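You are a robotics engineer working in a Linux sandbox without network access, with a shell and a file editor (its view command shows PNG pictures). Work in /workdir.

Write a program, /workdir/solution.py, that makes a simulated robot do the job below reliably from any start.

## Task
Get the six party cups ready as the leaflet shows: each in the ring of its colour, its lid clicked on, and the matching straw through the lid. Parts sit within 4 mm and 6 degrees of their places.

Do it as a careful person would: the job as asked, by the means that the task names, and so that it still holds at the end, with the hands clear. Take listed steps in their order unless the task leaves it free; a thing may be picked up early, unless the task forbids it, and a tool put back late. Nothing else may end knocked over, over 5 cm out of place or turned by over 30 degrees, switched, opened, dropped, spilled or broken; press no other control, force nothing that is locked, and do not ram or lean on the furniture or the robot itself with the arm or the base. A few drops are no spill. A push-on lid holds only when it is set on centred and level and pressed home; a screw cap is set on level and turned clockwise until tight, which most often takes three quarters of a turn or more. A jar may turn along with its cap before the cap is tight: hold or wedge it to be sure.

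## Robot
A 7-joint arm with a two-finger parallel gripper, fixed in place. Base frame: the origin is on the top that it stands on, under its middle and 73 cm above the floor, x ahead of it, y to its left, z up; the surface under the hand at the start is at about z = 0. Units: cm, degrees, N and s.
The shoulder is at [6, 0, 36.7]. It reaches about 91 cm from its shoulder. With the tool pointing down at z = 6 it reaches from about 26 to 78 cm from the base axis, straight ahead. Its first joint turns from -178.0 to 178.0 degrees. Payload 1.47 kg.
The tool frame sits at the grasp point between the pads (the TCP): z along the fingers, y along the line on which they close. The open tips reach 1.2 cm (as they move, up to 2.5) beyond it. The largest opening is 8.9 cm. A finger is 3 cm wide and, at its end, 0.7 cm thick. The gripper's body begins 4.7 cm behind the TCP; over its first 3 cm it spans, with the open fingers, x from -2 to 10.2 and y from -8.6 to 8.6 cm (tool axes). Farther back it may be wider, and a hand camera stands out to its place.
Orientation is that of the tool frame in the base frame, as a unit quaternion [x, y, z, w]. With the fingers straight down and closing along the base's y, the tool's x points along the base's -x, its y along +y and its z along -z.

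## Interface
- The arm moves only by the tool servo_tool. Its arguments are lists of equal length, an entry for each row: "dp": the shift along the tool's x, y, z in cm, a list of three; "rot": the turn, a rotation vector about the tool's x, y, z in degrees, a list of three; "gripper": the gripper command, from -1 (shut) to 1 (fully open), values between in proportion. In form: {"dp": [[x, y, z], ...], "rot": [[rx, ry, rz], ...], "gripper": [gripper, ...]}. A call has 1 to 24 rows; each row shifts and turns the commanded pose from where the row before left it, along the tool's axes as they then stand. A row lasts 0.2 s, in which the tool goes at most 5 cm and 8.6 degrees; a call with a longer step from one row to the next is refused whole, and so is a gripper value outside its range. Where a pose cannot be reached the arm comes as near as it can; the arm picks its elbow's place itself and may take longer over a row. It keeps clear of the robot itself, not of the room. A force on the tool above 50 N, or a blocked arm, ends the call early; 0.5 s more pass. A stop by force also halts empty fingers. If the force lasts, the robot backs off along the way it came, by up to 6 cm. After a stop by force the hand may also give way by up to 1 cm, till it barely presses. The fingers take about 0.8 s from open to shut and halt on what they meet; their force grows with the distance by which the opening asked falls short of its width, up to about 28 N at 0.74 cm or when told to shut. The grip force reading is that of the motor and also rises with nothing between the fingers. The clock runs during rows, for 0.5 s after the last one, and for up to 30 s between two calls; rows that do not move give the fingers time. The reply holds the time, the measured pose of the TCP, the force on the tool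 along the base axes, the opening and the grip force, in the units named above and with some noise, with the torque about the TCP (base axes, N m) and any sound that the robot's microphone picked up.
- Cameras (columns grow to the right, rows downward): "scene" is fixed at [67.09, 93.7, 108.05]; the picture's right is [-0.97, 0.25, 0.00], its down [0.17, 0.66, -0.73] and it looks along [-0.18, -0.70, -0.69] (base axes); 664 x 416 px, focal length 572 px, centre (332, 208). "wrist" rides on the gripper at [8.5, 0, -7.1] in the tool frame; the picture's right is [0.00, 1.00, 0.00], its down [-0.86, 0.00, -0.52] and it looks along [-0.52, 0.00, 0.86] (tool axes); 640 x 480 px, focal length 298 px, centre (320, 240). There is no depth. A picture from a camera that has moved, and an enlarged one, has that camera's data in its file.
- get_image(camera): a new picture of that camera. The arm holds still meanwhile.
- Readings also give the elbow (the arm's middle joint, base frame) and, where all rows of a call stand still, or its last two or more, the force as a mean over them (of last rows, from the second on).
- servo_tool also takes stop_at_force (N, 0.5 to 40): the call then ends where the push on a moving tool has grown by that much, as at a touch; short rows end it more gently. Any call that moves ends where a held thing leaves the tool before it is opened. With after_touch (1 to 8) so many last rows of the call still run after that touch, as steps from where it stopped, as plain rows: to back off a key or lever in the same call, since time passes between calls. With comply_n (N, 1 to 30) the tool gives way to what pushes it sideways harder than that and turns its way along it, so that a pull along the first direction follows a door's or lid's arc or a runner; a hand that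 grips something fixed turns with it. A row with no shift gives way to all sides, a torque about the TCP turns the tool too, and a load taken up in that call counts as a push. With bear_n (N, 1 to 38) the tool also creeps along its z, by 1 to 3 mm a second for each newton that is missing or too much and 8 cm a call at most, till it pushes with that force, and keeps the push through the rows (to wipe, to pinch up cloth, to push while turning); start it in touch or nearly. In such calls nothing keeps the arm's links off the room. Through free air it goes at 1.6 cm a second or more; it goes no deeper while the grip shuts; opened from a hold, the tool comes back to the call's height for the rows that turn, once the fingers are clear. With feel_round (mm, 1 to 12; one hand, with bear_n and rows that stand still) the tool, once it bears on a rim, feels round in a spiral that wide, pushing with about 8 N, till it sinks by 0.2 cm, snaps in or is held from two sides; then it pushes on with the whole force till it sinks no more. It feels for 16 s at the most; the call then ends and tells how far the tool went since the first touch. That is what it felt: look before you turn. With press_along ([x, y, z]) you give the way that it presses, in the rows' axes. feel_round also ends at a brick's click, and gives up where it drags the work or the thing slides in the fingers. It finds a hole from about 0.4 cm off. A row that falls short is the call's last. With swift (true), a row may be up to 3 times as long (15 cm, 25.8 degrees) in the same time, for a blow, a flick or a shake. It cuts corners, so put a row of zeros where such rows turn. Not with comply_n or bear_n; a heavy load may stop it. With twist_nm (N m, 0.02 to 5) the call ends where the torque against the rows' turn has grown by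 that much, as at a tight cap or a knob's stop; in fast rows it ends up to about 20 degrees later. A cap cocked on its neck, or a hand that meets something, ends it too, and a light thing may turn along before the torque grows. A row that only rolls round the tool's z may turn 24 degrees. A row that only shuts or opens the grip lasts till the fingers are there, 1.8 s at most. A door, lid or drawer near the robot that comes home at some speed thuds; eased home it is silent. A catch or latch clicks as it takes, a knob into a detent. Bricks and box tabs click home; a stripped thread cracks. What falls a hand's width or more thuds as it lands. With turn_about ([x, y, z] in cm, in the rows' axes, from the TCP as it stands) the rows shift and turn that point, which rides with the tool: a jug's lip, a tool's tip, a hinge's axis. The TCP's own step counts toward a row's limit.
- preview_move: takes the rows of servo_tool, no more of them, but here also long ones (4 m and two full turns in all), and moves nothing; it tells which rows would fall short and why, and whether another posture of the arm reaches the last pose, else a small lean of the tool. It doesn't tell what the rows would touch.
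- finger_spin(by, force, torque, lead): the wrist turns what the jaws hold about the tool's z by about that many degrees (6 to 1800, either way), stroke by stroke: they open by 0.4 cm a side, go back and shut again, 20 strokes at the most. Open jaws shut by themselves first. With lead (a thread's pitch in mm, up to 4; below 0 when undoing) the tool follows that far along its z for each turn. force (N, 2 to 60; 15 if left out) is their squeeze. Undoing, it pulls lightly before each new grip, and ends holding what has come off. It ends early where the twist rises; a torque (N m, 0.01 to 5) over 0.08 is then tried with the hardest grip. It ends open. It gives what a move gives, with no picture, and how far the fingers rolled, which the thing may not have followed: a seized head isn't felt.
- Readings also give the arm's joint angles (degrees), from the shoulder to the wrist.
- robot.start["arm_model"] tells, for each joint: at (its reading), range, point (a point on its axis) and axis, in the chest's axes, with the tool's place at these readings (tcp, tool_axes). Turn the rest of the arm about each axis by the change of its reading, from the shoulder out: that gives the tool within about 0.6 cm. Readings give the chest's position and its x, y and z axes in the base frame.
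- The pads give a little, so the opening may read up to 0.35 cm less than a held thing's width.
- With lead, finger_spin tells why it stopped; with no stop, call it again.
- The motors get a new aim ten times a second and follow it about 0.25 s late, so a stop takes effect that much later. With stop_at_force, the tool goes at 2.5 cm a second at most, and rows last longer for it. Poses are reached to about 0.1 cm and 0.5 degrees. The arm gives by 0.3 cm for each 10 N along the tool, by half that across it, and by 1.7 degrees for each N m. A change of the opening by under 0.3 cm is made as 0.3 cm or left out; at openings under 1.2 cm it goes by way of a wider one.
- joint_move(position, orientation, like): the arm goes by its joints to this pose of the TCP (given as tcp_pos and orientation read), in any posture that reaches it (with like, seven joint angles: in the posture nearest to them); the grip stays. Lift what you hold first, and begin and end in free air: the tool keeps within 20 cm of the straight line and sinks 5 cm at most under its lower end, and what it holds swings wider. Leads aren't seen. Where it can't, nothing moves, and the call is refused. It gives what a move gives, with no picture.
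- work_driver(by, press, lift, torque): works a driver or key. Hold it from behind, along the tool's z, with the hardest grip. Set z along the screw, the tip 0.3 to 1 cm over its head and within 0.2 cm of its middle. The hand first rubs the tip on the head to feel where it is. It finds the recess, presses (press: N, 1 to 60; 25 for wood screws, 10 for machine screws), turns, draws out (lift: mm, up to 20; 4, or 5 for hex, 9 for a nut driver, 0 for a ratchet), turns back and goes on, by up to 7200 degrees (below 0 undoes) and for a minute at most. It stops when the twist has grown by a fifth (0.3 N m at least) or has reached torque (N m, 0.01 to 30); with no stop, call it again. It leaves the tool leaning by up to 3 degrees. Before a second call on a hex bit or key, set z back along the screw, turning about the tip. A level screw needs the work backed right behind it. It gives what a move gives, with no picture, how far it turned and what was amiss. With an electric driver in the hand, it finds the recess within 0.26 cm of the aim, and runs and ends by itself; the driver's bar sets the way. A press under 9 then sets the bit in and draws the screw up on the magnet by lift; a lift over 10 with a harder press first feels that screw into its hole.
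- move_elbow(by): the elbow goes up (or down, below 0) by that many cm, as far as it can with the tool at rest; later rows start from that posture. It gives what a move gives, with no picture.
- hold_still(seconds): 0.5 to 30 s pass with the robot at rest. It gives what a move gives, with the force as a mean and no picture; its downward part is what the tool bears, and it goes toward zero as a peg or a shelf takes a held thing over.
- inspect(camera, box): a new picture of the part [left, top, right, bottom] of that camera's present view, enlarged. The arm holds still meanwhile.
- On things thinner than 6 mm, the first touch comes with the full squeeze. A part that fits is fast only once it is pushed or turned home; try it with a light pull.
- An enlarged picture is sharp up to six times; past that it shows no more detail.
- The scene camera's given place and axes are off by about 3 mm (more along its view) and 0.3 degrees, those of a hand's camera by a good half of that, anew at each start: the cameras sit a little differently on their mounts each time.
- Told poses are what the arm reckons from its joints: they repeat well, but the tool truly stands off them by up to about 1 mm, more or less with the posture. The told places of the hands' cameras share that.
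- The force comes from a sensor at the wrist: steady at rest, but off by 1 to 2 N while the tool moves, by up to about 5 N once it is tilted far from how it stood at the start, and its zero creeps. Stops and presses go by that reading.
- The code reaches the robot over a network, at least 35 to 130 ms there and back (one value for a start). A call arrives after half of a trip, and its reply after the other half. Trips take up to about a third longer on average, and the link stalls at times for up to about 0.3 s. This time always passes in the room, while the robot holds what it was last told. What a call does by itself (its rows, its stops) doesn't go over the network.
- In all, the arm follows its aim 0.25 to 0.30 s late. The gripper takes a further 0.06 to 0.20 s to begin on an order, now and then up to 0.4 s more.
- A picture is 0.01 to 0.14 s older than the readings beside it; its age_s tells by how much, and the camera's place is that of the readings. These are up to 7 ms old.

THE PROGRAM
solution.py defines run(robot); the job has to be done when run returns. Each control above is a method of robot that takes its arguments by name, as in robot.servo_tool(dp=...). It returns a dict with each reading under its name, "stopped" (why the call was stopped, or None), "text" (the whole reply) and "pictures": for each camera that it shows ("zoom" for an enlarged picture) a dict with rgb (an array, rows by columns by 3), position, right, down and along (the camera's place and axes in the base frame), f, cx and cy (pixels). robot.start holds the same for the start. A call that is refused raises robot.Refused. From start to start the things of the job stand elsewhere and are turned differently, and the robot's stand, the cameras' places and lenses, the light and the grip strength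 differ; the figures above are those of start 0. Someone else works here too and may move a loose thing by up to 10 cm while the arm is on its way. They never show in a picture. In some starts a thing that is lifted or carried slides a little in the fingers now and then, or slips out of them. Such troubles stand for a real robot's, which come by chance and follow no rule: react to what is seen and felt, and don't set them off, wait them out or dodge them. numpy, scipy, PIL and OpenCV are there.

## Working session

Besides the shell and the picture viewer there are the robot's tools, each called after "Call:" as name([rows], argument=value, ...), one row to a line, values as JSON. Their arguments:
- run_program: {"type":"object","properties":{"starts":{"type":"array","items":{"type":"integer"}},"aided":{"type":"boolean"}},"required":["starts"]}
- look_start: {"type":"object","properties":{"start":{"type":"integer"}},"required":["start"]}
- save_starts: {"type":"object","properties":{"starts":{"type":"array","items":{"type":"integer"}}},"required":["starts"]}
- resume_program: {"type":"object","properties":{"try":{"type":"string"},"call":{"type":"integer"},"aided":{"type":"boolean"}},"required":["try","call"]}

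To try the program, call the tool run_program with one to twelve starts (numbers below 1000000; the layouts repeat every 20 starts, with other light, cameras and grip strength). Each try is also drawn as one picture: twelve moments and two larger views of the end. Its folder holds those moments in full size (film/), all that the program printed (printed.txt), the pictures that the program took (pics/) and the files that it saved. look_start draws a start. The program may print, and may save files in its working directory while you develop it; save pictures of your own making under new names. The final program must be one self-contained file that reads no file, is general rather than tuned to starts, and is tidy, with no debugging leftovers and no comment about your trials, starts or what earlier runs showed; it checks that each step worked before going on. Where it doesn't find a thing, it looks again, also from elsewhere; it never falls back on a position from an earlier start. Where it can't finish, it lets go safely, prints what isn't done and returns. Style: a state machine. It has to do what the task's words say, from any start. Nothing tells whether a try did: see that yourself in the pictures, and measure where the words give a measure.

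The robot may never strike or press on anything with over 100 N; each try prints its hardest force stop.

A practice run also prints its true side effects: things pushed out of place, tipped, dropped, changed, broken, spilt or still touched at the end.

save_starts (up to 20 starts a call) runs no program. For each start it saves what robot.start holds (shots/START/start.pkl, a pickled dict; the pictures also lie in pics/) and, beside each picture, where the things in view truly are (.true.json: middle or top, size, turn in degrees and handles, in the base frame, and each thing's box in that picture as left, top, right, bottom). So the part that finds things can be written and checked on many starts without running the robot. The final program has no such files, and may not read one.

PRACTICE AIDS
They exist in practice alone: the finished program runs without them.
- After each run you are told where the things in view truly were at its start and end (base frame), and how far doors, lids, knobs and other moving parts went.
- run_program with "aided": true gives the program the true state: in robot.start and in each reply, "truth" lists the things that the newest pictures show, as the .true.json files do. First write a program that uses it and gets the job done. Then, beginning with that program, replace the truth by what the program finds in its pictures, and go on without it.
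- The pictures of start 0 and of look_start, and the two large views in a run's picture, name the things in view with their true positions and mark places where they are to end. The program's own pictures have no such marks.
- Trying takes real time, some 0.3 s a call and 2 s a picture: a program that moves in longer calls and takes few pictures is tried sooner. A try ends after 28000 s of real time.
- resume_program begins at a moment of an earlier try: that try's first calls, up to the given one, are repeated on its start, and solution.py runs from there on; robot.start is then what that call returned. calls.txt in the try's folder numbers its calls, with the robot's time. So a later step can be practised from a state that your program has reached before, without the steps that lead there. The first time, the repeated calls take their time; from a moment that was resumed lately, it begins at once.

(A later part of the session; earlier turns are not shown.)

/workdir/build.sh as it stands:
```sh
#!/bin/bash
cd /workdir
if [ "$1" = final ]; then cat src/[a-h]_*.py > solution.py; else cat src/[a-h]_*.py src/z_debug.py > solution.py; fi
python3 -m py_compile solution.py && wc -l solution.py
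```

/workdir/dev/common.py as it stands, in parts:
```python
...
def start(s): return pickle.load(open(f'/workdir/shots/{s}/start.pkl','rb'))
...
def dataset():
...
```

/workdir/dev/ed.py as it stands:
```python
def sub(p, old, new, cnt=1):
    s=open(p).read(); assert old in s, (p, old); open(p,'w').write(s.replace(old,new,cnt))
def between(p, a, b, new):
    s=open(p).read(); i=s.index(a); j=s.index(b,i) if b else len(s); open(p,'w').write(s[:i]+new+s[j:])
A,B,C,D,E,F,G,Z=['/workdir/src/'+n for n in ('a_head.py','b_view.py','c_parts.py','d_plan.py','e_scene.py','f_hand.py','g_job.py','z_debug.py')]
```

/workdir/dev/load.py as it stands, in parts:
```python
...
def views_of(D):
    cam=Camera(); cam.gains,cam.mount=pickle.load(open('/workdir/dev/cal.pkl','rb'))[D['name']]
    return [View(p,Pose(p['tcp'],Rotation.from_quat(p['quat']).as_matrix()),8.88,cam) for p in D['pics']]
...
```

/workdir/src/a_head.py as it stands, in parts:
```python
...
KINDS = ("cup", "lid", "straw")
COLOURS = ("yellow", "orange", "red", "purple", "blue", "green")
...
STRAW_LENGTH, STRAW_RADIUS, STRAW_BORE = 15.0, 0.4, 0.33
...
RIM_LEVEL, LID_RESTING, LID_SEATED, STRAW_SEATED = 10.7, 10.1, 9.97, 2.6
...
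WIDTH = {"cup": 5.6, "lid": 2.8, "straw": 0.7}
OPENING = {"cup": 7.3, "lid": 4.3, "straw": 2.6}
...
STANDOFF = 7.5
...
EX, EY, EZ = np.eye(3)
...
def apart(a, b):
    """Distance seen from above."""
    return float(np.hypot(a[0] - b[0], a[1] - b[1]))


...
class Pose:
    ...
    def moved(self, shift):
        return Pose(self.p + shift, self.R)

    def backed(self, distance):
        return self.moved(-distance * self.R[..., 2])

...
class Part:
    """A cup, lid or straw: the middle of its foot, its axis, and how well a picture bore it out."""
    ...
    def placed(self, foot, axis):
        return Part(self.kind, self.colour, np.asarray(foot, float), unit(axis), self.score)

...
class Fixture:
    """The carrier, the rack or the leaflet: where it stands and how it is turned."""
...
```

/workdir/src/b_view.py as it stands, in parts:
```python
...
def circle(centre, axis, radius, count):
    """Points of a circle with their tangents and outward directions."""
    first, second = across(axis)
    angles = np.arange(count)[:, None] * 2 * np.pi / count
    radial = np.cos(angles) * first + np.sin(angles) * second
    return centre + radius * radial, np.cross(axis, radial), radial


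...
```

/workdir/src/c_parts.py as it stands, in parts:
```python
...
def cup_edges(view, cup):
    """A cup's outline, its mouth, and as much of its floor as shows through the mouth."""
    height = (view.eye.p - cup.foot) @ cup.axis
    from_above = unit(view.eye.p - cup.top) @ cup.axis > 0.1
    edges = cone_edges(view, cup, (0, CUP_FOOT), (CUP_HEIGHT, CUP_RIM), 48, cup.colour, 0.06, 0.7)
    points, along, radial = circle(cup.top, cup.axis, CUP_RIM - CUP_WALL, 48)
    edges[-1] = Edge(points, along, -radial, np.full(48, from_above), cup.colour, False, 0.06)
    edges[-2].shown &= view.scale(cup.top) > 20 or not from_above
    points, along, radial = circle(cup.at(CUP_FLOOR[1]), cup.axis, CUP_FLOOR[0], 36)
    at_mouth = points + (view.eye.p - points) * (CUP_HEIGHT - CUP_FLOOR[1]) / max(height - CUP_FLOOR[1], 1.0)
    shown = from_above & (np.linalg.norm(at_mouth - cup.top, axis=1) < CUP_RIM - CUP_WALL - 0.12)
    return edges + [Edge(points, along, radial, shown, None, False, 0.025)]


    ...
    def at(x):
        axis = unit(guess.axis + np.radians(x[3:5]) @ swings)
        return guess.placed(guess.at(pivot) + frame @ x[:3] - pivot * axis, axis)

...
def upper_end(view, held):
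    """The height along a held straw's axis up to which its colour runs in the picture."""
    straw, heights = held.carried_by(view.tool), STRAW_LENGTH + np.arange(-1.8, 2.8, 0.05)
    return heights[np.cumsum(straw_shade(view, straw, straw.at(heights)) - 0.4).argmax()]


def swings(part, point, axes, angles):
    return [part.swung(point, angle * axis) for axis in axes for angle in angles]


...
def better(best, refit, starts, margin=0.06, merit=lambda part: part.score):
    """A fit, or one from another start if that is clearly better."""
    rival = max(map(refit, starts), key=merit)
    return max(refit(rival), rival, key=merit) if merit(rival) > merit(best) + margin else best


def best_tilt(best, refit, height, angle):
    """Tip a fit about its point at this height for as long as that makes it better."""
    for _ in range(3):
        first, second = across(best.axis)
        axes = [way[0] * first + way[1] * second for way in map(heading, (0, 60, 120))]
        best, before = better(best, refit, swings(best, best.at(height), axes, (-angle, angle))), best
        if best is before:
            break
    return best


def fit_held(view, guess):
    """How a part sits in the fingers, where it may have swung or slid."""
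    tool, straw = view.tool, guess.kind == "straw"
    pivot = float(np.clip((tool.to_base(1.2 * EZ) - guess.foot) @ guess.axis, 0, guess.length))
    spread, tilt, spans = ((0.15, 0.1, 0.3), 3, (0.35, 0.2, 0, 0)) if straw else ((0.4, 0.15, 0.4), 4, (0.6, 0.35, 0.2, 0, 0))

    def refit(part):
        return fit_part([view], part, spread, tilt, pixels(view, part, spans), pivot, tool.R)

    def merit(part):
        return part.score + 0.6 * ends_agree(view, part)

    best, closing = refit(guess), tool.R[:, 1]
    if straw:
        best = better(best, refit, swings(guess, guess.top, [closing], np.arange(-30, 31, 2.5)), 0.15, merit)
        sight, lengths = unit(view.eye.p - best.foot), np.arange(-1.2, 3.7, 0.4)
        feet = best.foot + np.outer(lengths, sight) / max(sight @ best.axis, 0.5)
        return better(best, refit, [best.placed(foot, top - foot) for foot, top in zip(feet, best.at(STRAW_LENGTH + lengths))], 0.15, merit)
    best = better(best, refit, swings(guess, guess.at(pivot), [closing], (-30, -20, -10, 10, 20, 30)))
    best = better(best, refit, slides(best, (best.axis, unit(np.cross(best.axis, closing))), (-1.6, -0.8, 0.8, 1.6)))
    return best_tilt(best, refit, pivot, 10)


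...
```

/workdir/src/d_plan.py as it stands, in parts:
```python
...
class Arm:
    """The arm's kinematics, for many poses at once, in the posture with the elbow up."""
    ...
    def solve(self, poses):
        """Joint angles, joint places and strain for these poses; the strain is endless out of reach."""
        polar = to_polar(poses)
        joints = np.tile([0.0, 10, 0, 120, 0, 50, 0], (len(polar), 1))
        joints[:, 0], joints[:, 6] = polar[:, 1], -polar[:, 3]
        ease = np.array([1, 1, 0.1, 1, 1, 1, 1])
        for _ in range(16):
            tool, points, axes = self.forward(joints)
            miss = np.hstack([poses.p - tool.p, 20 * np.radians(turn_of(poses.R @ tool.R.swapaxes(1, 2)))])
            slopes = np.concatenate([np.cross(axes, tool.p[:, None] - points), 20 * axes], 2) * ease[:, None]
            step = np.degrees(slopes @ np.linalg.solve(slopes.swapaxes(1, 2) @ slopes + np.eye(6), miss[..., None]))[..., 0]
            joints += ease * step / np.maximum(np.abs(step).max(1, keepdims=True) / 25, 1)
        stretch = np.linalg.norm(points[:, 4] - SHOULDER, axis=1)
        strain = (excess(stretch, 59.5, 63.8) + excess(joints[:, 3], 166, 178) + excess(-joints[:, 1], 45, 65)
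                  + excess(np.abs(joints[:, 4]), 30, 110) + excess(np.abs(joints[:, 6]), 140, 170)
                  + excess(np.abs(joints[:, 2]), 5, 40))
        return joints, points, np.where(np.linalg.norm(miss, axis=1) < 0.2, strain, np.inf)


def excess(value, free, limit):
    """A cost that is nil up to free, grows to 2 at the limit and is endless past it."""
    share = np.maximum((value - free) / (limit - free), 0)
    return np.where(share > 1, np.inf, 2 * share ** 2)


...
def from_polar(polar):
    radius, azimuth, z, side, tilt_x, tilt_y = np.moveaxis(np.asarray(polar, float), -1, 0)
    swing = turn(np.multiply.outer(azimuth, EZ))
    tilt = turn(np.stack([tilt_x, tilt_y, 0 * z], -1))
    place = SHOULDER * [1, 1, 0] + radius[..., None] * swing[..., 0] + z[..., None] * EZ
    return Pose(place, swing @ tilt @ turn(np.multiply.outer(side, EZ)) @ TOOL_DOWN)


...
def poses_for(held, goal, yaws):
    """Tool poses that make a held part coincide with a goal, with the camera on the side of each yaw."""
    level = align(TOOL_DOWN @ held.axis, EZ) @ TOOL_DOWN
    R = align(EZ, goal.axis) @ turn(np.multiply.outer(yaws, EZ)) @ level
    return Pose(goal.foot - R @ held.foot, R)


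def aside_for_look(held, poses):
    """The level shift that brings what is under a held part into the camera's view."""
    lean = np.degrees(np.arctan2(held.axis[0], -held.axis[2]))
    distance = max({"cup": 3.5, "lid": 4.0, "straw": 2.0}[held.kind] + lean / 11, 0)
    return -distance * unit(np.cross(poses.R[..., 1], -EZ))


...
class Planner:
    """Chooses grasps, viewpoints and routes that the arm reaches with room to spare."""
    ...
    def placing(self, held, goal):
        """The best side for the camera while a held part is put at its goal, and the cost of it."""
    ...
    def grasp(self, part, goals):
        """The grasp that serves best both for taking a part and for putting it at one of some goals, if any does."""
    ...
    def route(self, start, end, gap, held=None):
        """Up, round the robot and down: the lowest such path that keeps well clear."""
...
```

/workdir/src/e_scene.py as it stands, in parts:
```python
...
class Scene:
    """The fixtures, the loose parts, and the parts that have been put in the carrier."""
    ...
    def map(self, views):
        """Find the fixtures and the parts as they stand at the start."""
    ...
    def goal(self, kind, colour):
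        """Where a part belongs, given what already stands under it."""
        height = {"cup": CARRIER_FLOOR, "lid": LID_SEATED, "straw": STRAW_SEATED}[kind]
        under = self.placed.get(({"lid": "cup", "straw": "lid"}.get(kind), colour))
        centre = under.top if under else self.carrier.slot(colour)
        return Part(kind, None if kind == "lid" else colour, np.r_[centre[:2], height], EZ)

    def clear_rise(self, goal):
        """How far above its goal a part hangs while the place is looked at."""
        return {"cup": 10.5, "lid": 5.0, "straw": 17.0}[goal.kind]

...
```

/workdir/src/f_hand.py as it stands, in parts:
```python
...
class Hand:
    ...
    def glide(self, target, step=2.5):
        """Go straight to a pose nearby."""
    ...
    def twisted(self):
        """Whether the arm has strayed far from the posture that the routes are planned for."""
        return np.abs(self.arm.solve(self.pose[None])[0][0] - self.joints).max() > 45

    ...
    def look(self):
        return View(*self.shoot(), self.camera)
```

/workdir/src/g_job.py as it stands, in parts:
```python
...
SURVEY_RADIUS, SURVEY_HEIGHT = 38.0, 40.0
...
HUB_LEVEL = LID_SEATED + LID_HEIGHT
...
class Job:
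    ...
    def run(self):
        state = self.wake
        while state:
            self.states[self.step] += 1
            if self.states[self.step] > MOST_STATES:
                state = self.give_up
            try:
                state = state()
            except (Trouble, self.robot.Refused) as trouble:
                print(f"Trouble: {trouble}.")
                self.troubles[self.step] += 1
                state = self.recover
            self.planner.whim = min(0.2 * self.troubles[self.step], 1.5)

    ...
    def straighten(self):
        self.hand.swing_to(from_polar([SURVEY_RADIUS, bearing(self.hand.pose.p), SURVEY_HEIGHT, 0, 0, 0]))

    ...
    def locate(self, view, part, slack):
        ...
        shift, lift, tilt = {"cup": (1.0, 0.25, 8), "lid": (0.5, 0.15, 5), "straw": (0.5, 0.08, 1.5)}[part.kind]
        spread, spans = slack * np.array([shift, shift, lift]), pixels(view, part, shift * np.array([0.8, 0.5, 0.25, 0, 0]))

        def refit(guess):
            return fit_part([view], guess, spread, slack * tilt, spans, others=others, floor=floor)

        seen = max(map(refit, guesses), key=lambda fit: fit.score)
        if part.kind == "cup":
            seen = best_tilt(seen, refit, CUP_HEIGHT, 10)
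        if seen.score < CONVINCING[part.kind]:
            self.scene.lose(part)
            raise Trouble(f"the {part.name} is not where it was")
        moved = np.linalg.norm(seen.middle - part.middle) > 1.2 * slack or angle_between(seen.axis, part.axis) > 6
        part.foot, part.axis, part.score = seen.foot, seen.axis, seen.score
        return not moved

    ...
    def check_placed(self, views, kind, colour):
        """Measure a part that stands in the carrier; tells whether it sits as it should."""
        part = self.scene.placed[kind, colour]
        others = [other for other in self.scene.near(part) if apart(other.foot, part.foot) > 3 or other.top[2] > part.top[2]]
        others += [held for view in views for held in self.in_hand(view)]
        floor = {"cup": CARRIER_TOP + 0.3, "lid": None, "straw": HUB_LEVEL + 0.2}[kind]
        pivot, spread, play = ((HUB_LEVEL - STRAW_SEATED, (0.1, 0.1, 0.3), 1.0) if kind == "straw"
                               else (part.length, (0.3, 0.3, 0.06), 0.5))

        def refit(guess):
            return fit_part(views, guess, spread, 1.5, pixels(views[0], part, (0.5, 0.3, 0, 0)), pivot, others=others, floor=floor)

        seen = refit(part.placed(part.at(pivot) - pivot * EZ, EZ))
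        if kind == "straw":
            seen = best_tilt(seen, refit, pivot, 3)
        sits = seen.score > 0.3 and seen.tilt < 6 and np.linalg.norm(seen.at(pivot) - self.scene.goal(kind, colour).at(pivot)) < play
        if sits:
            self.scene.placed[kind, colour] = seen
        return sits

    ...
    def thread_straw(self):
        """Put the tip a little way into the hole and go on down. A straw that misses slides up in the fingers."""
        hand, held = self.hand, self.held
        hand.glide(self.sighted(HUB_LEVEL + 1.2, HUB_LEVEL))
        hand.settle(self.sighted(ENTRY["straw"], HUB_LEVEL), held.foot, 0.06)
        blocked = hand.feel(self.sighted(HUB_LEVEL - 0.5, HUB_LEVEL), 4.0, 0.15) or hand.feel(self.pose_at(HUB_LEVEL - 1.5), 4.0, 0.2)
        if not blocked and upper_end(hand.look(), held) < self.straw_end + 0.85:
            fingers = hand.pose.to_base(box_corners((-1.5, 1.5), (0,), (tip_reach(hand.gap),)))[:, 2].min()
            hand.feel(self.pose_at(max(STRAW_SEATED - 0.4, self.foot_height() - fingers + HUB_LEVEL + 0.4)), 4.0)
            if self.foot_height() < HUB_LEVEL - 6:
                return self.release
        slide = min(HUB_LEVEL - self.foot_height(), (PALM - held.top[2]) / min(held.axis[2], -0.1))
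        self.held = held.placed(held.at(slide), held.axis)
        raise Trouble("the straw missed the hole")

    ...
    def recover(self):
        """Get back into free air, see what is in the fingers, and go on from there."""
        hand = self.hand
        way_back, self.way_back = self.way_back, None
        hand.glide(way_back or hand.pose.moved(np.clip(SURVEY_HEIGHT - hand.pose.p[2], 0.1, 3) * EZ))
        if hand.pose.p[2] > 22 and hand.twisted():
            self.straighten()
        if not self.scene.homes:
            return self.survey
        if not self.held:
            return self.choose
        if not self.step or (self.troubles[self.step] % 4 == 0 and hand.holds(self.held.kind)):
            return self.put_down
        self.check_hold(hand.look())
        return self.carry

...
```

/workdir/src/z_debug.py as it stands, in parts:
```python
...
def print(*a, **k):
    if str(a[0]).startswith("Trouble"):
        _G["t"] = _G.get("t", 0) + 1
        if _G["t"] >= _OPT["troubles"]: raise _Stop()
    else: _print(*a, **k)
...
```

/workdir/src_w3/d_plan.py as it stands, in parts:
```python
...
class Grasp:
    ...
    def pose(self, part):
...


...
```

View /workdir/view/a.png

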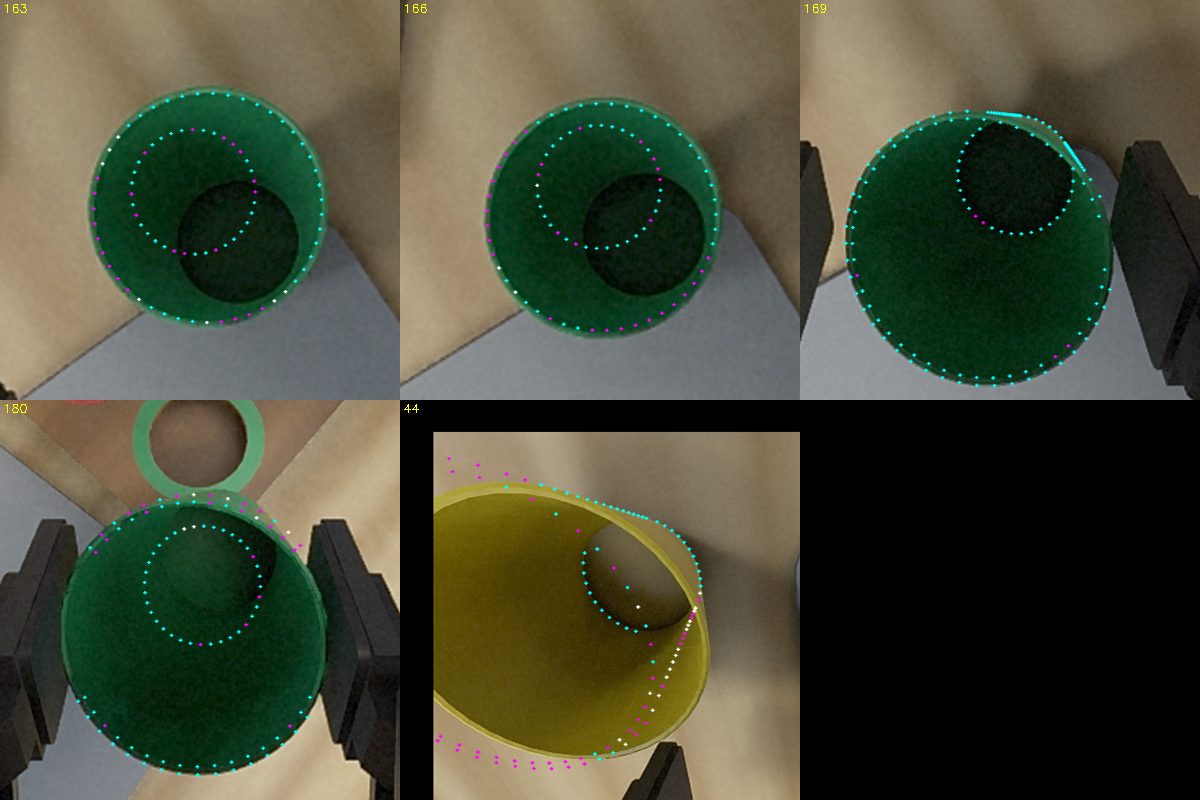

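```bash
cd /workdir/dev; python3 - <<'EOF'
from ed import *
sub(C,'shown, None, False, 0.025)]','shown, None, False, 0.06)]')
between(C,'def best_tilt(','def fit_held(','''def best_tilt(best, refit, height, angles):
    """Tip a fit about its point at this height for as long as that makes it better."""
    for _ in range(3):
        axes = circle(np.zeros(3), best.axis, 1.0, 7)[0]
        best, before = better(best, refit, swings(best, best.at(height), axes, angles)), best
        if best is before:
            break
    return best


''')
sub(C,'best_tilt(best, refit, pivot, 10)','best_tilt(best, refit, pivot, (7, 14))')
sub(G,'CUP_HEIGHT, 10)','CUP_HEIGHT, (9, 18))')
sub(G,'refit, pivot, 3)','refit, pivot, (3,))')
sub(G,'''        pivot, spread, play = ((HUB_LEVEL - STRAW_SEATED, (0.1, 0.1, 0.3), 1.0) if kind == "straw"
                               else (part.length, (0.3, 0.3, 0.06), 0.5))''','''        pivot, spread, play, slant = ((HUB_LEVEL - STRAW_SEATED, (0.1, 0.1, 0.3), 1.0, 9) if kind == "straw"
                                      else (part.length, (0.3, 0.3, 0.06), 0.5, 6))''')
sub(G,'''        sits = seen.score > 0.3 and seen.tilt < 6 and np.linalg.norm(seen.at(pivot) - self.scene.goal(kind, colour).at(pivot)) < play''','''        off = np.linalg.norm(seen.at(pivot) - self.scene.goal(kind, colour).at(pivot))
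        sits = seen.score > 0.3 and seen.tilt < slant and off < play''')
EOF
python3 t30.py
```

```text
approach 60 xy [0.08 0.16 0.28] tilt [0.38 0.63 0.92] s [0.57 0.63 0.75] t 0.7000516506666663
take 56 xy [0.09 0.15 0.44] tilt [0.31 0.58 6.93] s [0.45 0.7  0.81] t 0.7223854650357151
carry 56 xy [0.1  0.19 0.36] tilt [0.37 0.67 2.09] s [0.64 0.73 0.83] t 0.9518739456428568
line_up 55 xy [0.09 0.18 0.25] tilt [0.33 0.71 1.21] s [0.56 0.63 0.73] t 0.9328519736363635
024_start202 52 carry [-0.23  0.28 -0.19] 0.5/0 s0.73
024_start203 44 take [-0.05  0.44  0.33] 6.9/0 s0.45
```

```bash
cd /workdir/dev; grep -l "planner\|Planner" t*.py; cat common.py; cat t17.py | head -60
```

```text
t5.py
import json, pickle, numpy as np
from PIL import Image
def start(s): return pickle.load(open(f'/workdir/shots/{s}/start.pkl','rb'))
def loadpic(path):
    d=json.load(open(path.replace('.png','.json')))
    for k in ('position','right','down','along'): d[k]=np.array(d[k],float)
    d['rgb']=np.array(Image.open(path).convert('RGB')); return d
def ray(p,u,v):
    d=p['along']+p['right']*(u-p['cx'])/p['f']+p['down']*(v-p['cy'])/p['f']; return d/np.linalg.norm(d)
def onz(p,u,v,z):
    d=ray(p,u,v); return p['position']+d*(z-p['position'][2])/d[2]
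def proj(p,X):
    q=np.asarray(X,float)-p['position']; z=q@p['along']
    return np.stack([p['cx']+p['f']*(q@p['right'])/z,p['cy']+p['f']*(q@p['down'])/z],-1)
def tri(obs):
    A=np.zeros((3,3));b=np.zeros(3)
    for p,u,v in obs:
        d=ray(p,u,v);M=np.eye(3)-np.outer(d,d);A+=M;b+=M@p['position']
    return np.linalg.solve(A,b)
def truth(s):
    T={}
    for c in ('scene','wrist'):
        for t in json.load(open(f'/workdir/shots/{s}/pics/000_{c}.true.json'))['things']:
            T[(t['name'],tuple(t['centre']))]=t
    return list(T.values())
import glob
def dataset():
    out=[]
    for d in sorted(glob.glob('/workdir/runs/00[56]_start*')):
        L=json.load(open(d+'/log.json')); fs=sorted(glob.glob(d+'/pics/*_wrist.png'))[1:]
        assert len(fs)==len(L['log'])
        T={}
        for l in L['log']:
            for t in l['truth']: T.setdefault((t['name'],round(t['centre'][0]),round(t['centre'][1])),t)
        for t in truth(L['layout']): T.setdefault((t['name'],round(t['centre'][0]),round(t['centre'][1])),t)
        U=[]
        for t in T.values():
            if not any(u['name']==t['name'] and np.linalg.norm(np.array(u['centre'])-t['centre'])<0.5 for u in U): U.append(t)
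        pics=[]
        for f,l in zip(fs,L['log']):
            p=loadpic(f); p.update(tag=l['tag'],tcp=np.array(l['tcp']),quat=l['quat'],file=f); pics.append(p)
        out.append(dict(name=d.split('start')[-1],layout=L['layout'],pics=pics,truth=U,scene=loadpic(d+'/pics/000_scene.png')))
    return out
from replay import *
import sys
ims=[]
for run in ('020_start7','020_start2'):
    for l in looks(run):
        if l['step'] and l['step'][0]=='straw' and l['state'] in('approach','take'):
            ps=[Part(**p) for p in l['loose'] if p['kind']=='straw' and p['colour']==l['step'][1]]
            if not ps or ps[0].tilt>5 or ps[0].foot[2]>1: continue
            j=job_of(l); v=view_of(l); part=[p for p in j.scene.loose if p.name==ps[0].name][0]
            if l['state']=='take': part.foot,part.axis=prev.foot,prev.axis
            try: j.locate(v,part,1.0 if l['state']=='approach' else 0.4)
            except Trouble as e: print(e)
            e,t=true_err(l,part); prev=part
            print(run,l['n'],l['state'],part.colour,'s%.2f tilt %.1f'%(part.score,part.tilt),'err tool',e@v.tool.R,t)
            ims.append(hits(v,part.placed(part.foot,part.axis),300,half=v.scale(part.top)*5))
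sheet(ims[:12],6)
```

```bash
cd /workdir/dev; cat > mklay.py <<'EOF'
from load import *
out={}
for D in dataset():
    V=views_of(D); tags=[p['tag'] for p in D['pics']]
    sc=Scene(); sc.map(V[:6])
    out[D['layout']]=dict(fixtures=[vars(f) for f in (sc.carrier,sc.rack,sc.leaflet)],loose=[vars(p) for p in sc.loose],start={k:v for k,v in start(D['layout']).items() if k not in('pictures','truth')})
    print(D['name'],D['layout'],len(sc.loose),end='; ',flush=True)
pickle.dump(out,open('lay.pkl','wb'))
EOF
time python3 mklay.py
cat > lay.py <<'EOF'
from replay import *
LAY=pickle.load(open('/workdir/dev/lay.pkl','rb'))
def planner_of(k):
    l=LAY[k]; sc=Scene(); sc.carrier,sc.rack,sc.leaflet=[Fixture(**f) for f in l['fixtures']]; sc.loose=[Part(**p) for p in l['loose']]
    sc.homes=[p.placed(p.foot,EZ) for p in sc.loose if p.tilt<5]
    return Planner(Arm(l['start']),sc)
def lean_of(h): return np.degrees(np.arctan2(h.axis[0],-h.axis[2]))
def pick(sc,goal): return min([p for p in sc.loose if p.name==goal.name],key=lambda p:apart(p.foot,goal.foot))
def advance(sc,upto):
    for step in [(k,c) for k in KINDS for c in COLOURS]:
        if step==upto: return
        g=sc.goal(*step); sc.loose.remove(pick(sc,g)); sc.placed[step]=g
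EOF
cat > t32.py <<'EOF'
from lay import *
from multiprocessing import Pool
def one(k):
    pl=planner_of(k); sc=pl.scene; here=from_polar([38,0,40,0,0,0]); out=[]; j5=99
    for step in [(a,c) for a in KINDS for c in COLOURS]:
        g=sc.goal(*step); p=pick(sc,g); gr=pl.grasp(p,[g])
        if not gr: out.append('NONE(%s %s)'%step)
        else:
            try:
                r1=pl.route(here,gr.pose.backed(STANDOFF),OPENING[p.kind]); sc.loose.remove(p); yaw,c=pl.placing(gr.hold,g)
                at=poses_for(gr.hold,g,yaw); ab=at.moved(sc.clear_rise(g)*EZ)
                r2=pl.route(gr.pose.moved(gr.way_out*STANDOFF),ab.moved(aside_for_look(gr.hold,ab)),WIDTH[p.kind],gr.hold); here=at.moved(STANDOFF*EZ)
                j5=min(j5,*[pl.arm.solve(x)[0][:,5].min() for x in (r1,r2,at[None],gr.pose[None])])
                if gr.cost>1.5: out.append('%s%s:%.0f/%.1f'%(step[0][0],step[1][0],lean_of(gr.hold),gr.cost))
            except Trouble as e: out.append('NOROUTE(%s %s)'%step)
        sc.loose=[q for q in sc.loose if q is not p]; sc.placed[step]=g
    return '%d j5 %.0f %s'%(k,j5,' '.join(out))
with Pool(2) as P: print('\n'.join(P.map(one,sorted(LAY))))
EOF
python3 - <<'EOF'
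from ed import *
sub(D,'''+ excess(np.abs(joints[:, 2]), 5, 40))''','''+ excess(np.abs(joints[:, 2]), 5, 40) + excess(-joints[:, 5], -28, -8))''')
EOF
time python3 t32.py
```

```text
14 14 18; 4 4 18; 113 13 18; 137 17 18; 158 18 18; 179 19 18; 20 0 18; 42 2 18; 65 5 18; 88 8 18; 0 j5 21 lr:-20/2.0 lg:-15/3.3
2 j5 24 so:-20/2.2
4 j5 21 cb:-20/1.5
5 j5 20 ly:-20/2.0 lg:-15/1.9
8 j5 16 cb:30/3.2 cg:35/3.0 ly:-5/2.1
13 j5 23 ly:-20/2.4
14 j5 12 co:-30/1.9 cb:45/7.1
17 j5 22 co:35/1.7 cb:25/2.1
18 j5 23 cb:-25/1.6 lg:20/1.5 so:-25/3.4 sg:-25/1.6
19 j5 20 ly:25/4.0
real	1m12.420s
user	1m13.672s
sys	0m1.677s

real	1m52.362s
user	3m16.311s
sys	0m0.084s
```

```bash
cd /workdir/dev; python3 - <<'EOF'
from ed import *
sub(G,'''        if hand.pose.p[2] > 22 and hand.twisted():
            self.straighten()
''','''        if hand.twisted():
            with suppress(Trouble):
                hand.glide(hand.pose.moved(max(SURVEY_HEIGHT - 12 - hand.pose.p[2], 0.1) * EZ))
            self.straighten()
''')
sub(G,'upper_end(hand.look(), held) < self.straw_end + 0.85','upper_end(hand.look(), held) < max(self.straw_end, STRAW_LENGTH) + 0.85')
sub(G,'except (Trouble, self.robot.Refused) as trouble:','except (Trouble, self.robot.Refused, np.linalg.LinAlgError) as trouble:')
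EOF
cd ..; ./build.sh
```

```text
2049 solution.py
```

Call:
run_program(starts=[207,211,212,213,214,215,216,217,218,219], aided=true)

```text
start 207: the program ran to its end; ended at 1009 s after 670 calls; force stops 0; side effects: none; picture: runs/025_start207/film.png
truly, at the start (base frame, cm): cup carrier middle [42.2, 1.2, 2.9], turned -29.0 degrees; party cup middle [48.8, 26.7, 4.6], turned -145.0 degrees; party straw middle [34.1, -26.8, 8.1], turned -135.0 degrees; party cup middle [82.1, 26.2, 4.9], turned -120.0 degrees; party straw middle [24.7, -36.1, 8.1], turned -135.0 degrees; party cup middle [68.5, 17.7, 4.9], turned 47.0 degrees; party straw middle [40.3, -20.6, 8.1], turned -135.0 degrees; party cup middle [71.6, 35.6, 4.9], turned -18.0 degrees; party straw middle [27.8, -33.0, 8.1], turned -135.0 degrees; party cup middle [59.0, 34.4, 4.9], turned -4.0 degrees; party straw middle [37.2, -23.7, 8.1], turned -135.0 degrees; party cup middle [55.9, 16.7, 4.9], turned -99.0 degrees; party straw middle [30.9, -29.9, 8.1], turned -135.0 degrees; cup lid middle [23.7, -6.1, 1.7], turned -135.0 degrees; cup lid middle [17.0, -12.7, 1.7], turned -135.0 degrees; cup lid middle [10.3, -19.4, 1.7], turned -135.0 degrees
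truly, at the end (base frame, cm): cup carrier middle [42.3, 1.2, 2.9], turned -29.0 degrees; party cup middle [37.3, 8.9, 6.5], turned -168.0 degrees; party straw middle [37.2, 8.9, 10.1], turned -162.0 degrees; party cup middle [44.3, 4.9, 6.5], turned 164.0 degrees; party straw middle [44.3, 4.8, 10.1], turned -18.0 degrees; party cup middle [51.5, 0.8, 6.5], turned 32.0 degrees; party straw middle [51.4, 0.8, 10.1], turned -149.0 degrees; party cup middle [33.0, 1.6, 6.5], turned 62.0 degrees; party straw middle [32.9, 1.6, 10.1], turned -71.0 degrees; party cup middle [40.1, -2.4, 6.5], turned -21.0 degrees; party straw middle [40.0, -2.5, 10.1], turned -94.0 degrees; party cup middle [47.4, -6.5, 6.5], turned -99.0 degrees; party straw middle [47.6, -6.6, 10.1], turned -29.0 degrees; cup lid middle [44.3, 4.9, 11.1], turned -76.0 degrees; cup lid middle [37.3, 8.9, 11.1], turned -101.0 degrees; cup lid middle [40.1, -2.4, 11.1], turned -51.0 degrees
All six cups are ready.

start 211: the program ran to its end; ended at 923 s after 613 calls; force stops 0; side effects: none; picture: runs/025_start211/film.png
truly, at the start (base frame, cm): cup carrier middle [43.6, 2.0, 2.9], turned -135.0 degrees; party cup middle [73.8, 16.1, 4.9], turned -66.0 degrees; party straw middle [34.4, -27.8, 8.1], turned -135.0 degrees; party cup middle [69.5, 6.9, 4.9], turned 49.0 degrees; party straw middle [25.1, -37.1, 8.1], turned -135.0 degrees; party cup middle [62.7, 11.7, 4.9], turned -73.0 degrees; party straw middle [40.7, -21.6, 8.1], turned -135.0 degrees; party cup middle [50.6, 24.2, 4.9], turned -129.0 degrees; party straw middle [28.2, -34.0, 8.1], turned -135.0 degrees; party cup middle [65.7, 40.1, 4.9], turned 53.0 degrees; party straw middle [37.5, -24.7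, 8.1], turned -135.0 degrees; party cup middle [61.5, 30.7, 4.9], turned 89.0 degrees; party straw middle [31.3, -30.9, 8.1], turned -135.0 degrees; cup lid middle [24.0, -7.1, 1.7], turned -135.0 degrees; cup lid middle [17.3, -13.8, 1.7], turned -135.0 degrees; cup lid middle [10.7, -20.4, 1.7], turned -135.0 degrees
truly, at the end (base frame, cm): cup carrier middle [43.6, 2.0, 2.9], turned -135.0 degrees; party cup middle [52.3, 4.9, 6.5], turned -7.0 degrees; party straw middle [52.3, 4.9, 10.1], turned 6.0 degrees; party cup middle [46.6, -1.0, 6.5], turned 59.0 degrees; party straw middle [46.6, -0.9, 10.1], turned -27.0 degrees; party cup middle [40.8, -6.7, 6.5], turned -85.0 degrees; party straw middle [40.8, -6.7, 10.1], turned -165.0 degrees; party cup middle [46.4, 10.7, 6.5], turned -164.0 degrees; party straw middle [46.3, 10.7, 10.1], turned -61.0 degrees; party cup middle [40.6, 5.1, 6.5], turned -79.0 degrees; party straw middle [40.5, 5.0, 10.1], turned -88.0 degrees; party cup middle [34.8, -0.9, 6.5], turned 109.0 degrees; party straw middle [34.7, -0.9, 10.1], turned -26.0 degrees; cup lid middle [46.6, -1.0, 11.1], turned -71.0 degrees; cup lid middle [34.8, -0.9, 11.1], turned -94.0 degrees; cup lid middle [40.6, 5.1, 11.1], turned -56.0 degrees
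All six cups are ready.

start 212: the program ran to its end; ended at 945 s after 612 calls; force stops 0; side effects: none; picture: runs/025_start212/film.png
truly, at the start (base frame, cm): cup carrier middle [44.3, 1.6, 2.9], turned -139.0 degrees; party cup middle [52.4, 29.4, 4.9], turned -42.0 degrees; party straw middle [34.4, -27.8, 8.1], turned -135.0 degrees; party cup middle [73.2, 12.6, 4.9], turned -129.0 degrees; party straw middle [25.1, -37.1, 8.1], turned -135.0 degrees; party cup middle [63.4, 26.7, 4.9], turned -5.0 degrees; party straw middle [40.7, -21.6, 8.1], turned -135.0 degrees; party cup middle [59.2, 36.5, 4.9], turned -130.0 degrees; party straw middle [28.2, -34.0, 8.1], turned -135.0 degrees; party cup middle [55.8, 18.4, 4.9], turned 39.0 degrees; party straw middle [37.5, -24.7, 8.1], turned -135.0 degrees; party cup middle [82.7, 21.0, 4.9], turned -20.0 degrees; party straw middle [31.3, -30.9, 8.1], turned -135.0 degrees; cup lid middle [24.0, -7.1, 1.7], turned -135.0 degrees; cup lid middle [17.3, -13.8, 1.7], turned -135.0 degrees; cup lid middle [10.7, -20.4, 1.7], turned -135.0 degrees
truly, at the end (base frame, cm): cup carrier middle [44.3, 1.6, 2.9], turned -139.0 degrees; party cup middle [53.2, 4.0, 6.5], turned -71.0 degrees; party straw middle [53.1, 3.9, 10.1], turned -148.0 degrees; party cup middle [47.0, -1.5, 6.5], turned 111.0 degrees; party straw middle [46.9, -1.5, 10.1], turned -18.0 degrees; party cup middle [40.8, -6.9, 6.5], turned -41.0 degrees; party straw middle [40.8, -7.0, 10.1], turned -163.0 degrees; party cup middle [47.6, 10.3, 6.5], turned -165.0 degrees; party straw middle [47.6, 10.3, 10.1], turned -61.0 degrees; party cup middle [41.4, 4.8, 6.5], turned 18.0 degrees; party straw middle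 [41.3, 4.8, 10.1], turned -82.0 degrees; party cup middle [35.4, -0.6, 6.5], turned -119.0 degrees; party straw middle [35.4, -0.7, 10.1], turned -26.0 degrees; cup lid middle [47.0, -1.5, 11.1], turned -75.0 degrees; cup lid middle [35.4, -0.6, 11.1], turned -92.0 degrees; cup lid middle [41.4, 4.8, 11.1], turned -54.0 degrees
All six cups are ready.

start 213: the program ran to its end; ended at 888 s after 572 calls; force stops 0; side effects: none; picture: runs/025_start213/film.png
truly, at the start (base frame, cm): cup carrier middle [33.1, 12.4, 2.9], turned -91.0 degrees; party cup middle [17.9, 51.7, 4.9], turned 62.0 degrees; party straw middle [39.8, -16.8, 8.1], turned -94.0 degrees; party cup middle [24.7, 43.2, 4.9], turned -8.0 degrees; party straw middle [38.8, -29.9, 8.1], turned -94.0 degrees; party cup middle [31.5, 34.2, 4.9], turned -162.0 degrees; party straw middle [40.5, -8.0, 8.1], turned -94.0 degrees; party cup middle [18.4, 32.2, 4.9], turned 58.0 degrees; party straw middle [39.1, -25.5, 8.1], turned -94.0 degrees; party cup middle [41.4, 56.1, 4.9], turned -117.0 degrees; party straw middle [40.1, -12.4, 8.1], turned -94.0 degrees; party cup middle [38.8, 43.2, 4.9], turned 16.0 degrees; party straw middle [39.5, -21.2, 8.1], turned -94.0 degrees; cup lid middle [18.4, -7.9, 1.7], turned -94.0 degrees; cup lid middle [17.7, -17.3, 1.7], turned -94.0 degrees; cup lid middle [33.0, -9.0, 1.7], turned 35.0 degrees
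truly, at the end (base frame, cm): cup carrier middle [33.1, 12.4, 2.9], turned -91.0 degrees; party cup middle [37.4, 20.6, 6.5], turned 41.0 degrees; party straw middle [37.3, 20.5, 10.1], turned 20.0 degrees; party cup middle [37.3, 12.5, 6.5], turned -23.0 degrees; party straw middle [37.3, 12.4, 10.1], turned -8.0 degrees; party cup middle [37.1, 4.2, 6.5], turned 150.0 degrees; party straw middle [37.2, 4.2, 10.1], turned -22.0 degrees; party cup middle [29.1, 20.8, 6.5], turned 35.0 degrees; party straw middle [29.1, 20.7, 10.1], turned -18.0 degrees; party cup middle [28.9, 12.5, 6.5], turned 147.0 degrees; party straw middle [28.9, 12.5, 10.1], turned -42.0 degrees; party cup middle [28.9, 4.2, 6.5], turned -24.0 degrees; party straw middle [28.9, 4.1, 10.1], turned 9.0 degrees; cup lid middle [37.3, 12.5, 11.1], turned -44.0 degrees; cup lid middle [28.9, 4.2, 11.1], turned -31.0 degrees; cup lid middle [28.9, 12.5, 11.1], turned -6.0 degrees
All six cups are ready.

start 214: the program ran to its end; ended at 881 s after 566 calls; force stops 0; side effects: none; picture: runs/025_start214/film.png
truly, at the start (base frame, cm): cup carrier middle [42.7, 4.4, 2.9], turned 165.0 degrees; party cup middle [80.6, 13.2, 4.6], turned -154.0 degrees; party straw middle [32.7, -26.9, 8.1], turned -138.0 degrees; party cup middle [79.3, 27.9, 4.9], turned -43.0 degrees; party straw middle [22.9, -35.7, 8.1], turned -138.0 degrees; party cup middle [66.0, 27.5, 4.9], turned 62.0 degrees; party straw middle [39.3, -21.0, 8.1], turned -138.0 degrees; party cup middle [61.3, 17.2, 4.9], turned -76.0 degrees; party straw middle [26.2, -32.8, 8.1], turned -138.0 degrees; party cup middle [86.4, 22.3, 4.9], turned 166.0 degrees; party straw middle [36.0, -24.0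, 8.1], turned -138.0 degrees; party cup middle [61.1, 37.6, 4.9], turned -92.0 degrees; party straw middle [29.4, -29.8, 8.1], turned -138.0 degrees; cup lid middle [23.4, -5.7, 1.7], turned -138.0 degrees; cup lid middle [16.4, -12.0, 1.7], turned -138.0 degrees; cup lid middle [9.4, -18.3, 1.7], turned -138.0 degrees
truly, at the end (base frame, cm): cup carrier middle [42.7, 4.4, 2.9], turned 165.0 degrees; party cup middle [49.5, -1.6, 6.5], turned -41.0 degrees; party straw middle [49.5, -1.6, 10.1], turned -162.0 degrees; party cup middle [41.5, 0.3, 6.5], turned 136.0 degrees; party straw middle [41.4, 0.3, 10.1], turned -19.0 degrees; party cup middle [33.6, 2.5, 6.5], turned 122.0 degrees; party straw middle [33.5, 2.5, 10.1], turned -145.0 degrees; party cup middle [51.7, 6.4, 6.5], turned -65.0 degrees; party straw middle [51.6, 6.4, 10.1], turned -72.0 degrees; party cup middle [43.6, 8.5, 6.5], turned 53.0 degrees; party straw middle [43.6, 8.5, 10.1], turned -83.0 degrees; party cup middle [35.8, 10.6, 6.5], turned 7.0 degrees; party straw middle [35.9, 10.6, 10.1], turned -1.0 degrees; cup lid middle [33.6, 2.5, 11.1], turned -76.0 degrees; cup lid middle [35.8, 10.6, 11.1], turned -111.0 degrees; cup lid middle [43.6, 8.5, 11.1], turned -61.0 degrees
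All six cups are ready.

start 215: the program ran to its end; ended at 1261 s after 863 calls; force stops 0; side effects: none; picture: runs/025_start215/film.png
truly, at the start (base frame, cm): cup carrier middle [32.7, -6.3, 2.9], turned -139.0 degrees; party cup middle [56.8, -2.2, 4.9], turned 43.0 degrees; party straw middle [23.2, -37.7, 8.1], turned -136.0 degrees; party cup middle [51.6, 17.5, 4.9], turned -66.0 degrees; party straw middle [13.7, -46.8, 8.1], turned -136.0 degrees; party cup middle [72.5, 7.0, 4.9], turned 50.0 degrees; party straw middle [29.5, -31.5, 8.1], turned -136.0 degrees; party cup middle [69.7, 20.3, 4.7], turned 149.0 degrees; party straw middle [16.9, -43.8, 8.1], turned -136.0 degrees; party cup middle [62.2, 28.2, 4.6], turned -89.0 degrees; party straw middle [26.4, -34.6, 8.1], turned -136.0 degrees; party cup middle [38.4, 17.0, 4.6], turned 65.0 degrees; party straw middle [20.0, -40.7, 8.1], turned -136.0 degrees; cup lid middle [13.1, -16.8, 1.7], turned -136.0 degrees; cup lid middle [6.3, -23.4, 1.7], turned -136.0 degrees; cup lid middle [-0.4, -29.9, 1.7], turned -136.0 degrees
truly, at the end (base frame, cm): cup carrier middle [32.7, -6.3, 2.9], turned -139.0 degrees; party cup middle [41.6, -4.2, 6.5], turned 53.0 degrees; party straw middle [41.7, -4.2, 10.1], turned -37.0 degrees; party cup middle [35.4, -9.6, 6.5], turned -78.0 degrees; party straw middle [35.3, -9.5, 10.1], turned -43.0 degrees; party cup middle [29.2, -14.9, 6.5], turned -74.0 degrees; party straw middle [29.2, -14.8, 10.1], turned -56.0 degrees; party cup middle [36.0, 2.2, 6.5], turned 31.0 degrees; party straw middle [16.9, -43.8, 8.1], turned -136.0 degrees; party cup middle [29.9, -3.2, 6.5], turned 12.0 degrees; party straw middle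 [26.4, -34.6, 8.1], turned -136.0 degrees; party cup middle [23.7, -8.6, 6.5], turned 13.0 degrees; party straw middle [23.6, -8.5, 10.1], turned -34.0 degrees; cup lid middle [35.4, -9.6, 11.1], turned -81.0 degrees; cup lid middle [23.7, -8.6, 11.1], turned -79.0 degrees; cup lid middle [29.9, -3.2, 11.1], turned -50.0 degrees
stopped by the trouble limit

start 216: the program ran to its end; ended at 989 s after 680 calls; force stops 0; side effects: none; picture: runs/025_start216/film.png
truly, at the start (base frame, cm): cup carrier middle [35.2, -10.4, 2.9], turned -139.0 degrees; party cup middle [43.6, 15.1, 4.9], turned 33.0 degrees; party straw middle [23.8, -38.4, 8.1], turned -135.0 degrees; party cup middle [55.8, 24.2, 4.9], turned 80.0 degrees; party straw middle [14.5, -47.7, 8.1], turned -135.0 degrees; party cup middle [66.3, 14.0, 4.9], turned 169.0 degrees; party straw middle [30.0, -32.2, 8.1], turned -135.0 degrees; party cup middle [53.1, 2.1, 4.9], turned -149.0 degrees; party straw middle [17.6, -44.6, 8.1], turned -135.0 degrees; party cup middle [64.7, 0.0, 4.9], turned -77.0 degrees; party straw middle [26.9, -35.3, 8.1], turned -135.0 degrees; party cup middle [73.4, 9.0, 4.9], turned 42.0 degrees; party straw middle [20.7, -41.5, 8.1], turned -135.0 degrees; cup lid middle [13.4, -17.8, 1.7], turned -135.0 degrees; cup lid middle [6.7, -24.4, 1.7], turned -135.0 degrees; cup lid middle [0.1, -31.0, 1.7], turned -135.0 degrees
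truly, at the end (base frame, cm): cup carrier middle [35.2, -10.4, 2.9], turned -139.0 degrees; party cup middle [44.1, -8.2, 6.5], turned 26.0 degrees; party straw middle [44.1, -8.2, 10.1], turned -42.0 degrees; party cup middle [37.9, -13.6, 6.5], turned 59.0 degrees; party straw middle [37.9, -13.6, 10.1], turned -47.0 degrees; party cup middle [31.6, -18.9, 6.5], turned 128.0 degrees; party straw middle [31.6, -18.8, 10.1], turned -41.0 degrees; party cup middle [38.6, -1.9, 6.5], turned -149.0 degrees; party straw middle [38.5, -1.8, 10.1], turned -63.0 degrees; party cup middle [32.5, -7.3, 6.5], turned -78.0 degrees; party straw middle [32.5, -7.3, 10.1], turned -91.0 degrees; party cup middle [26.2, -12.5, 6.5], turned -96.0 degrees; party straw middle [26.2, -12.4, 10.1], turned -32.0 degrees; cup lid middle [37.9, -13.6, 11.1], turned -82.0 degrees; cup lid middle [44.1, -8.2, 11.1], turned -61.0 degrees; cup lid middle [26.2, -12.5, 11.1], turned -68.0 degrees
All six cups are ready.

start 217: the program ran to its end; ended at 895 s after 580 calls; force stops 0; side effects: none; picture: runs/025_start217/film.png
truly, at the start (base frame, cm): cup carrier middle [46.3, 0.1, 2.9], turned 126.0 degrees; party cup middle [64.6, 11.8, 4.9], turned 60.0 degrees; party straw middle [34.4, -28.1, 8.1], turned -136.0 degrees; party cup middle [72.1, 39.6, 4.6], turned -6.0 degrees; party straw middle [24.9, -37.3, 8.1], turned -136.0 degrees; party cup middle [55.1, 29.2, 4.9], turned 168.0 degrees; party straw middle [40.8, -22.0, 8.1], turned -136.0 degrees; party cup middle [56.2, 16.6, 4.9], turned 156.0 degrees; party straw middle [28.1, -34.2, 8.1], turned -136.0 degrees; party cup middle [81.4, 20.0, 4.9], turned 116.0 degrees; party straw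 middle [37.6, -25.1, 8.1], turned -136.0 degrees; party cup middle [71.6, 16.4, 4.9], turned 49.0 degrees; party straw middle [31.3, -31.2, 8.1], turned -136.0 degrees; cup lid middle [24.4, -7.3, 1.7], turned -136.0 degrees; cup lid middle [17.6, -13.8, 1.7], turned -136.0 degrees; cup lid middle [10.8, -20.3, 1.7], turned -136.0 degrees
truly, at the end (base frame, cm): cup carrier middle [46.4, 0.1, 2.9], turned 126.0 degrees; party cup middle [47.7, -9.1, 6.5], turned 29.0 degrees; party straw middle [47.6, -9.1, 10.1], turned -169.0 degrees; party cup middle [42.8, -2.4, 6.5], turned 56.0 degrees; party straw middle [42.7, -2.4, 10.1], turned -30.0 degrees; party cup middle [38.1, 4.2, 6.5], turned 145.0 degrees; party straw middle [38.0, 4.2, 10.1], turned -148.0 degrees; party cup middle [54.5, -4.2, 6.5], turned 123.0 degrees; party straw middle [54.4, -4.2, 10.1], turned -82.0 degrees; party cup middle [49.7, 2.5, 6.5], turned -171.0 degrees; party straw middle [49.6, 2.5, 10.1], turned -89.0 degrees; party cup middle [44.9, 9.1, 6.5], turned -60.0 degrees; party straw middle [44.9, 9.0, 10.1], turned -14.0 degrees; cup lid middle [38.1, 4.2, 11.1], turned -98.0 degrees; cup lid middle [44.9, 9.1, 11.1], turned -92.0 degrees; cup lid middle [54.5, -4.2, 11.1], turned -80.0 degrees
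All six cups are ready.

start 218: the program ran to its end; ended at 1061 s after 691 calls; force stops 0; side effects: none; picture: runs/025_start218/film.png
truly, at the start (base frame, cm): cup carrier middle [28.0, -27.0, 2.9], turned -89.0 degrees; party cup middle [29.4, 6.2, 4.9], turned -115.0 degrees; party straw middle [43.8, -56.7, 8.1], turned -94.0 degrees; party cup middle [26.3, 18.6, 4.7], turned 69.0 degrees; party straw middle [42.8, -69.8, 8.1], turned -94.0 degrees; party cup middle [39.7, 16.0, 4.9], turned 33.0 degrees; party straw middle [44.4, -47.9, 8.1], turned -94.0 degrees; party cup middle [29.7, -8.0, 4.9], turned 19.0 degrees; party straw middle [43.2, -65.4, 8.1], turned -94.0 degrees; party cup middle [20.7, 5.7, 4.9], turned 109.0 degrees; party straw middle [44.1, -52.3, 8.1], turned -94.0 degrees; party cup middle [46.6, 2.0, 4.9], turned -124.0 degrees; party straw middle [43.5, -61.1, 8.1], turned -94.0 degrees; cup lid middle [22.4, -47.9, 1.7], turned -94.0 degrees; cup lid middle [21.7, -57.2, 1.7], turned -94.0 degrees; cup lid middle [21.0, -66.6, 1.7], turned -94.0 degrees
truly, at the end (base frame, cm): cup carrier middle [28.0, -27.1, 2.9], turned -89.0 degrees; party cup middle [32.0, -18.8, 6.5], turned 168.0 degrees; party straw middle [32.0, -18.7, 10.1], turned -10.0 degrees; party cup middle [32.1, -26.8, 6.5], turned -34.0 degrees; party straw middle [32.2, -26.9, 10.1], turned 123.0 degrees; party cup middle [32.4, -35.4, 6.5], turned -45.0 degrees; party straw middle [32.4, -35.3, 10.1], turned -54.0 degrees; party cup middle [23.6, -19.0, 6.5], turned 27.0 degrees; party straw middle [23.6, -19.1, 10.1], turned 58.0 degrees; party cup middle [23.7, -27.1, 6.5], turned -45.0 degrees; party straw middle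 [23.8, -27.1, 10.1], turned -98.0 degrees; party cup middle [23.9, -35.5, 6.5], turned -161.0 degrees; party straw middle [24.0, -35.5, 10.1], turned -138.0 degrees; cup lid middle [32.1, -26.8, 11.1], turned -61.0 degrees; cup lid middle [23.9, -35.5, 11.1], turned -65.0 degrees; cup lid middle [23.7, -27.1, 11.1], turned -90.0 degrees
All six cups are ready.

start 219: the program ran to its end; ended at 314 s after 192 calls; force stops 0; side effects: none; picture: runs/025_start219/film.png
truly, at the start (base frame, cm): cup carrier middle [42.6, -1.8, 2.9], turned -134.0 degrees; party cup middle [53.9, 31.7, 4.6], turned -155.0 degrees; party straw middle [30.0, -31.0, 8.1], turned -140.0 degrees; party cup middle [67.2, 29.4, 4.9], turned -135.0 degrees; party straw middle [19.8, -39.4, 8.1], turned -140.0 degrees; party cup middle [62.7, 7.0, 4.9], turned -67.0 degrees; party straw middle [36.8, -25.4, 8.1], turned -140.0 degrees; party cup middle [56.0, 13.6, 4.9], turned -140.0 degrees; party straw middle [23.2, -36.6, 8.1], turned -140.0 degrees; party cup middle [79.0, 18.7, 4.9], turned 146.0 degrees; party straw middle [33.4, -28.2, 8.1], turned -140.0 degrees; party cup middle [72.5, 11.7, 4.9], turned 127.0 degrees; party straw middle [26.6, -33.8, 8.1], turned -140.0 degrees; cup lid middle [21.6, -9.4, 1.7], turned -140.0 degrees; cup lid middle [14.3, -15.4, 1.7], turned -140.0 degrees; cup lid middle [7.1, -21.4, 1.7], turned -140.0 degrees
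truly, at the end (base frame, cm): cup carrier middle [42.6, -1.8, 2.9], turned -134.0 degrees; party cup middle [53.9, 31.7, 4.6], turned -155.0 degrees; party straw middle [30.0, -31.0, 8.1], turned -140.0 degrees; party cup middle [73.6, 37.1, 2.6], turned -103.0 degrees; party straw middle [19.8, -39.4, 8.1], turned -140.0 degrees; party cup middle [40.0, -10.6, 6.5], turned -89.0 degrees; party straw middle [36.8, -25.4, 8.1], turned -140.0 degrees; party cup middle [56.0, 13.6, 4.9], turned -140.0 degrees; party straw middle [23.2, -36.6, 8.1], turned -140.0 degrees; party cup middle [79.0, 18.7, 4.9], turned 146.0 degrees; party straw middle [33.4, -28.2, 8.1], turned -140.0 degrees; party cup middle [72.5, 11.7, 4.9], turned 127.0 degrees; party straw middle [26.6, -33.8, 8.1], turned -140.0 degrees; cup lid middle [21.6, -9.4, 1.7], turned -140.0 degrees; cup lid middle [14.3, -15.4, 1.7], turned -140.0 degrees; cup lid middle [7.1, -21.4, 1.7], turned -140.0 degrees
stopped by the trouble limit
```

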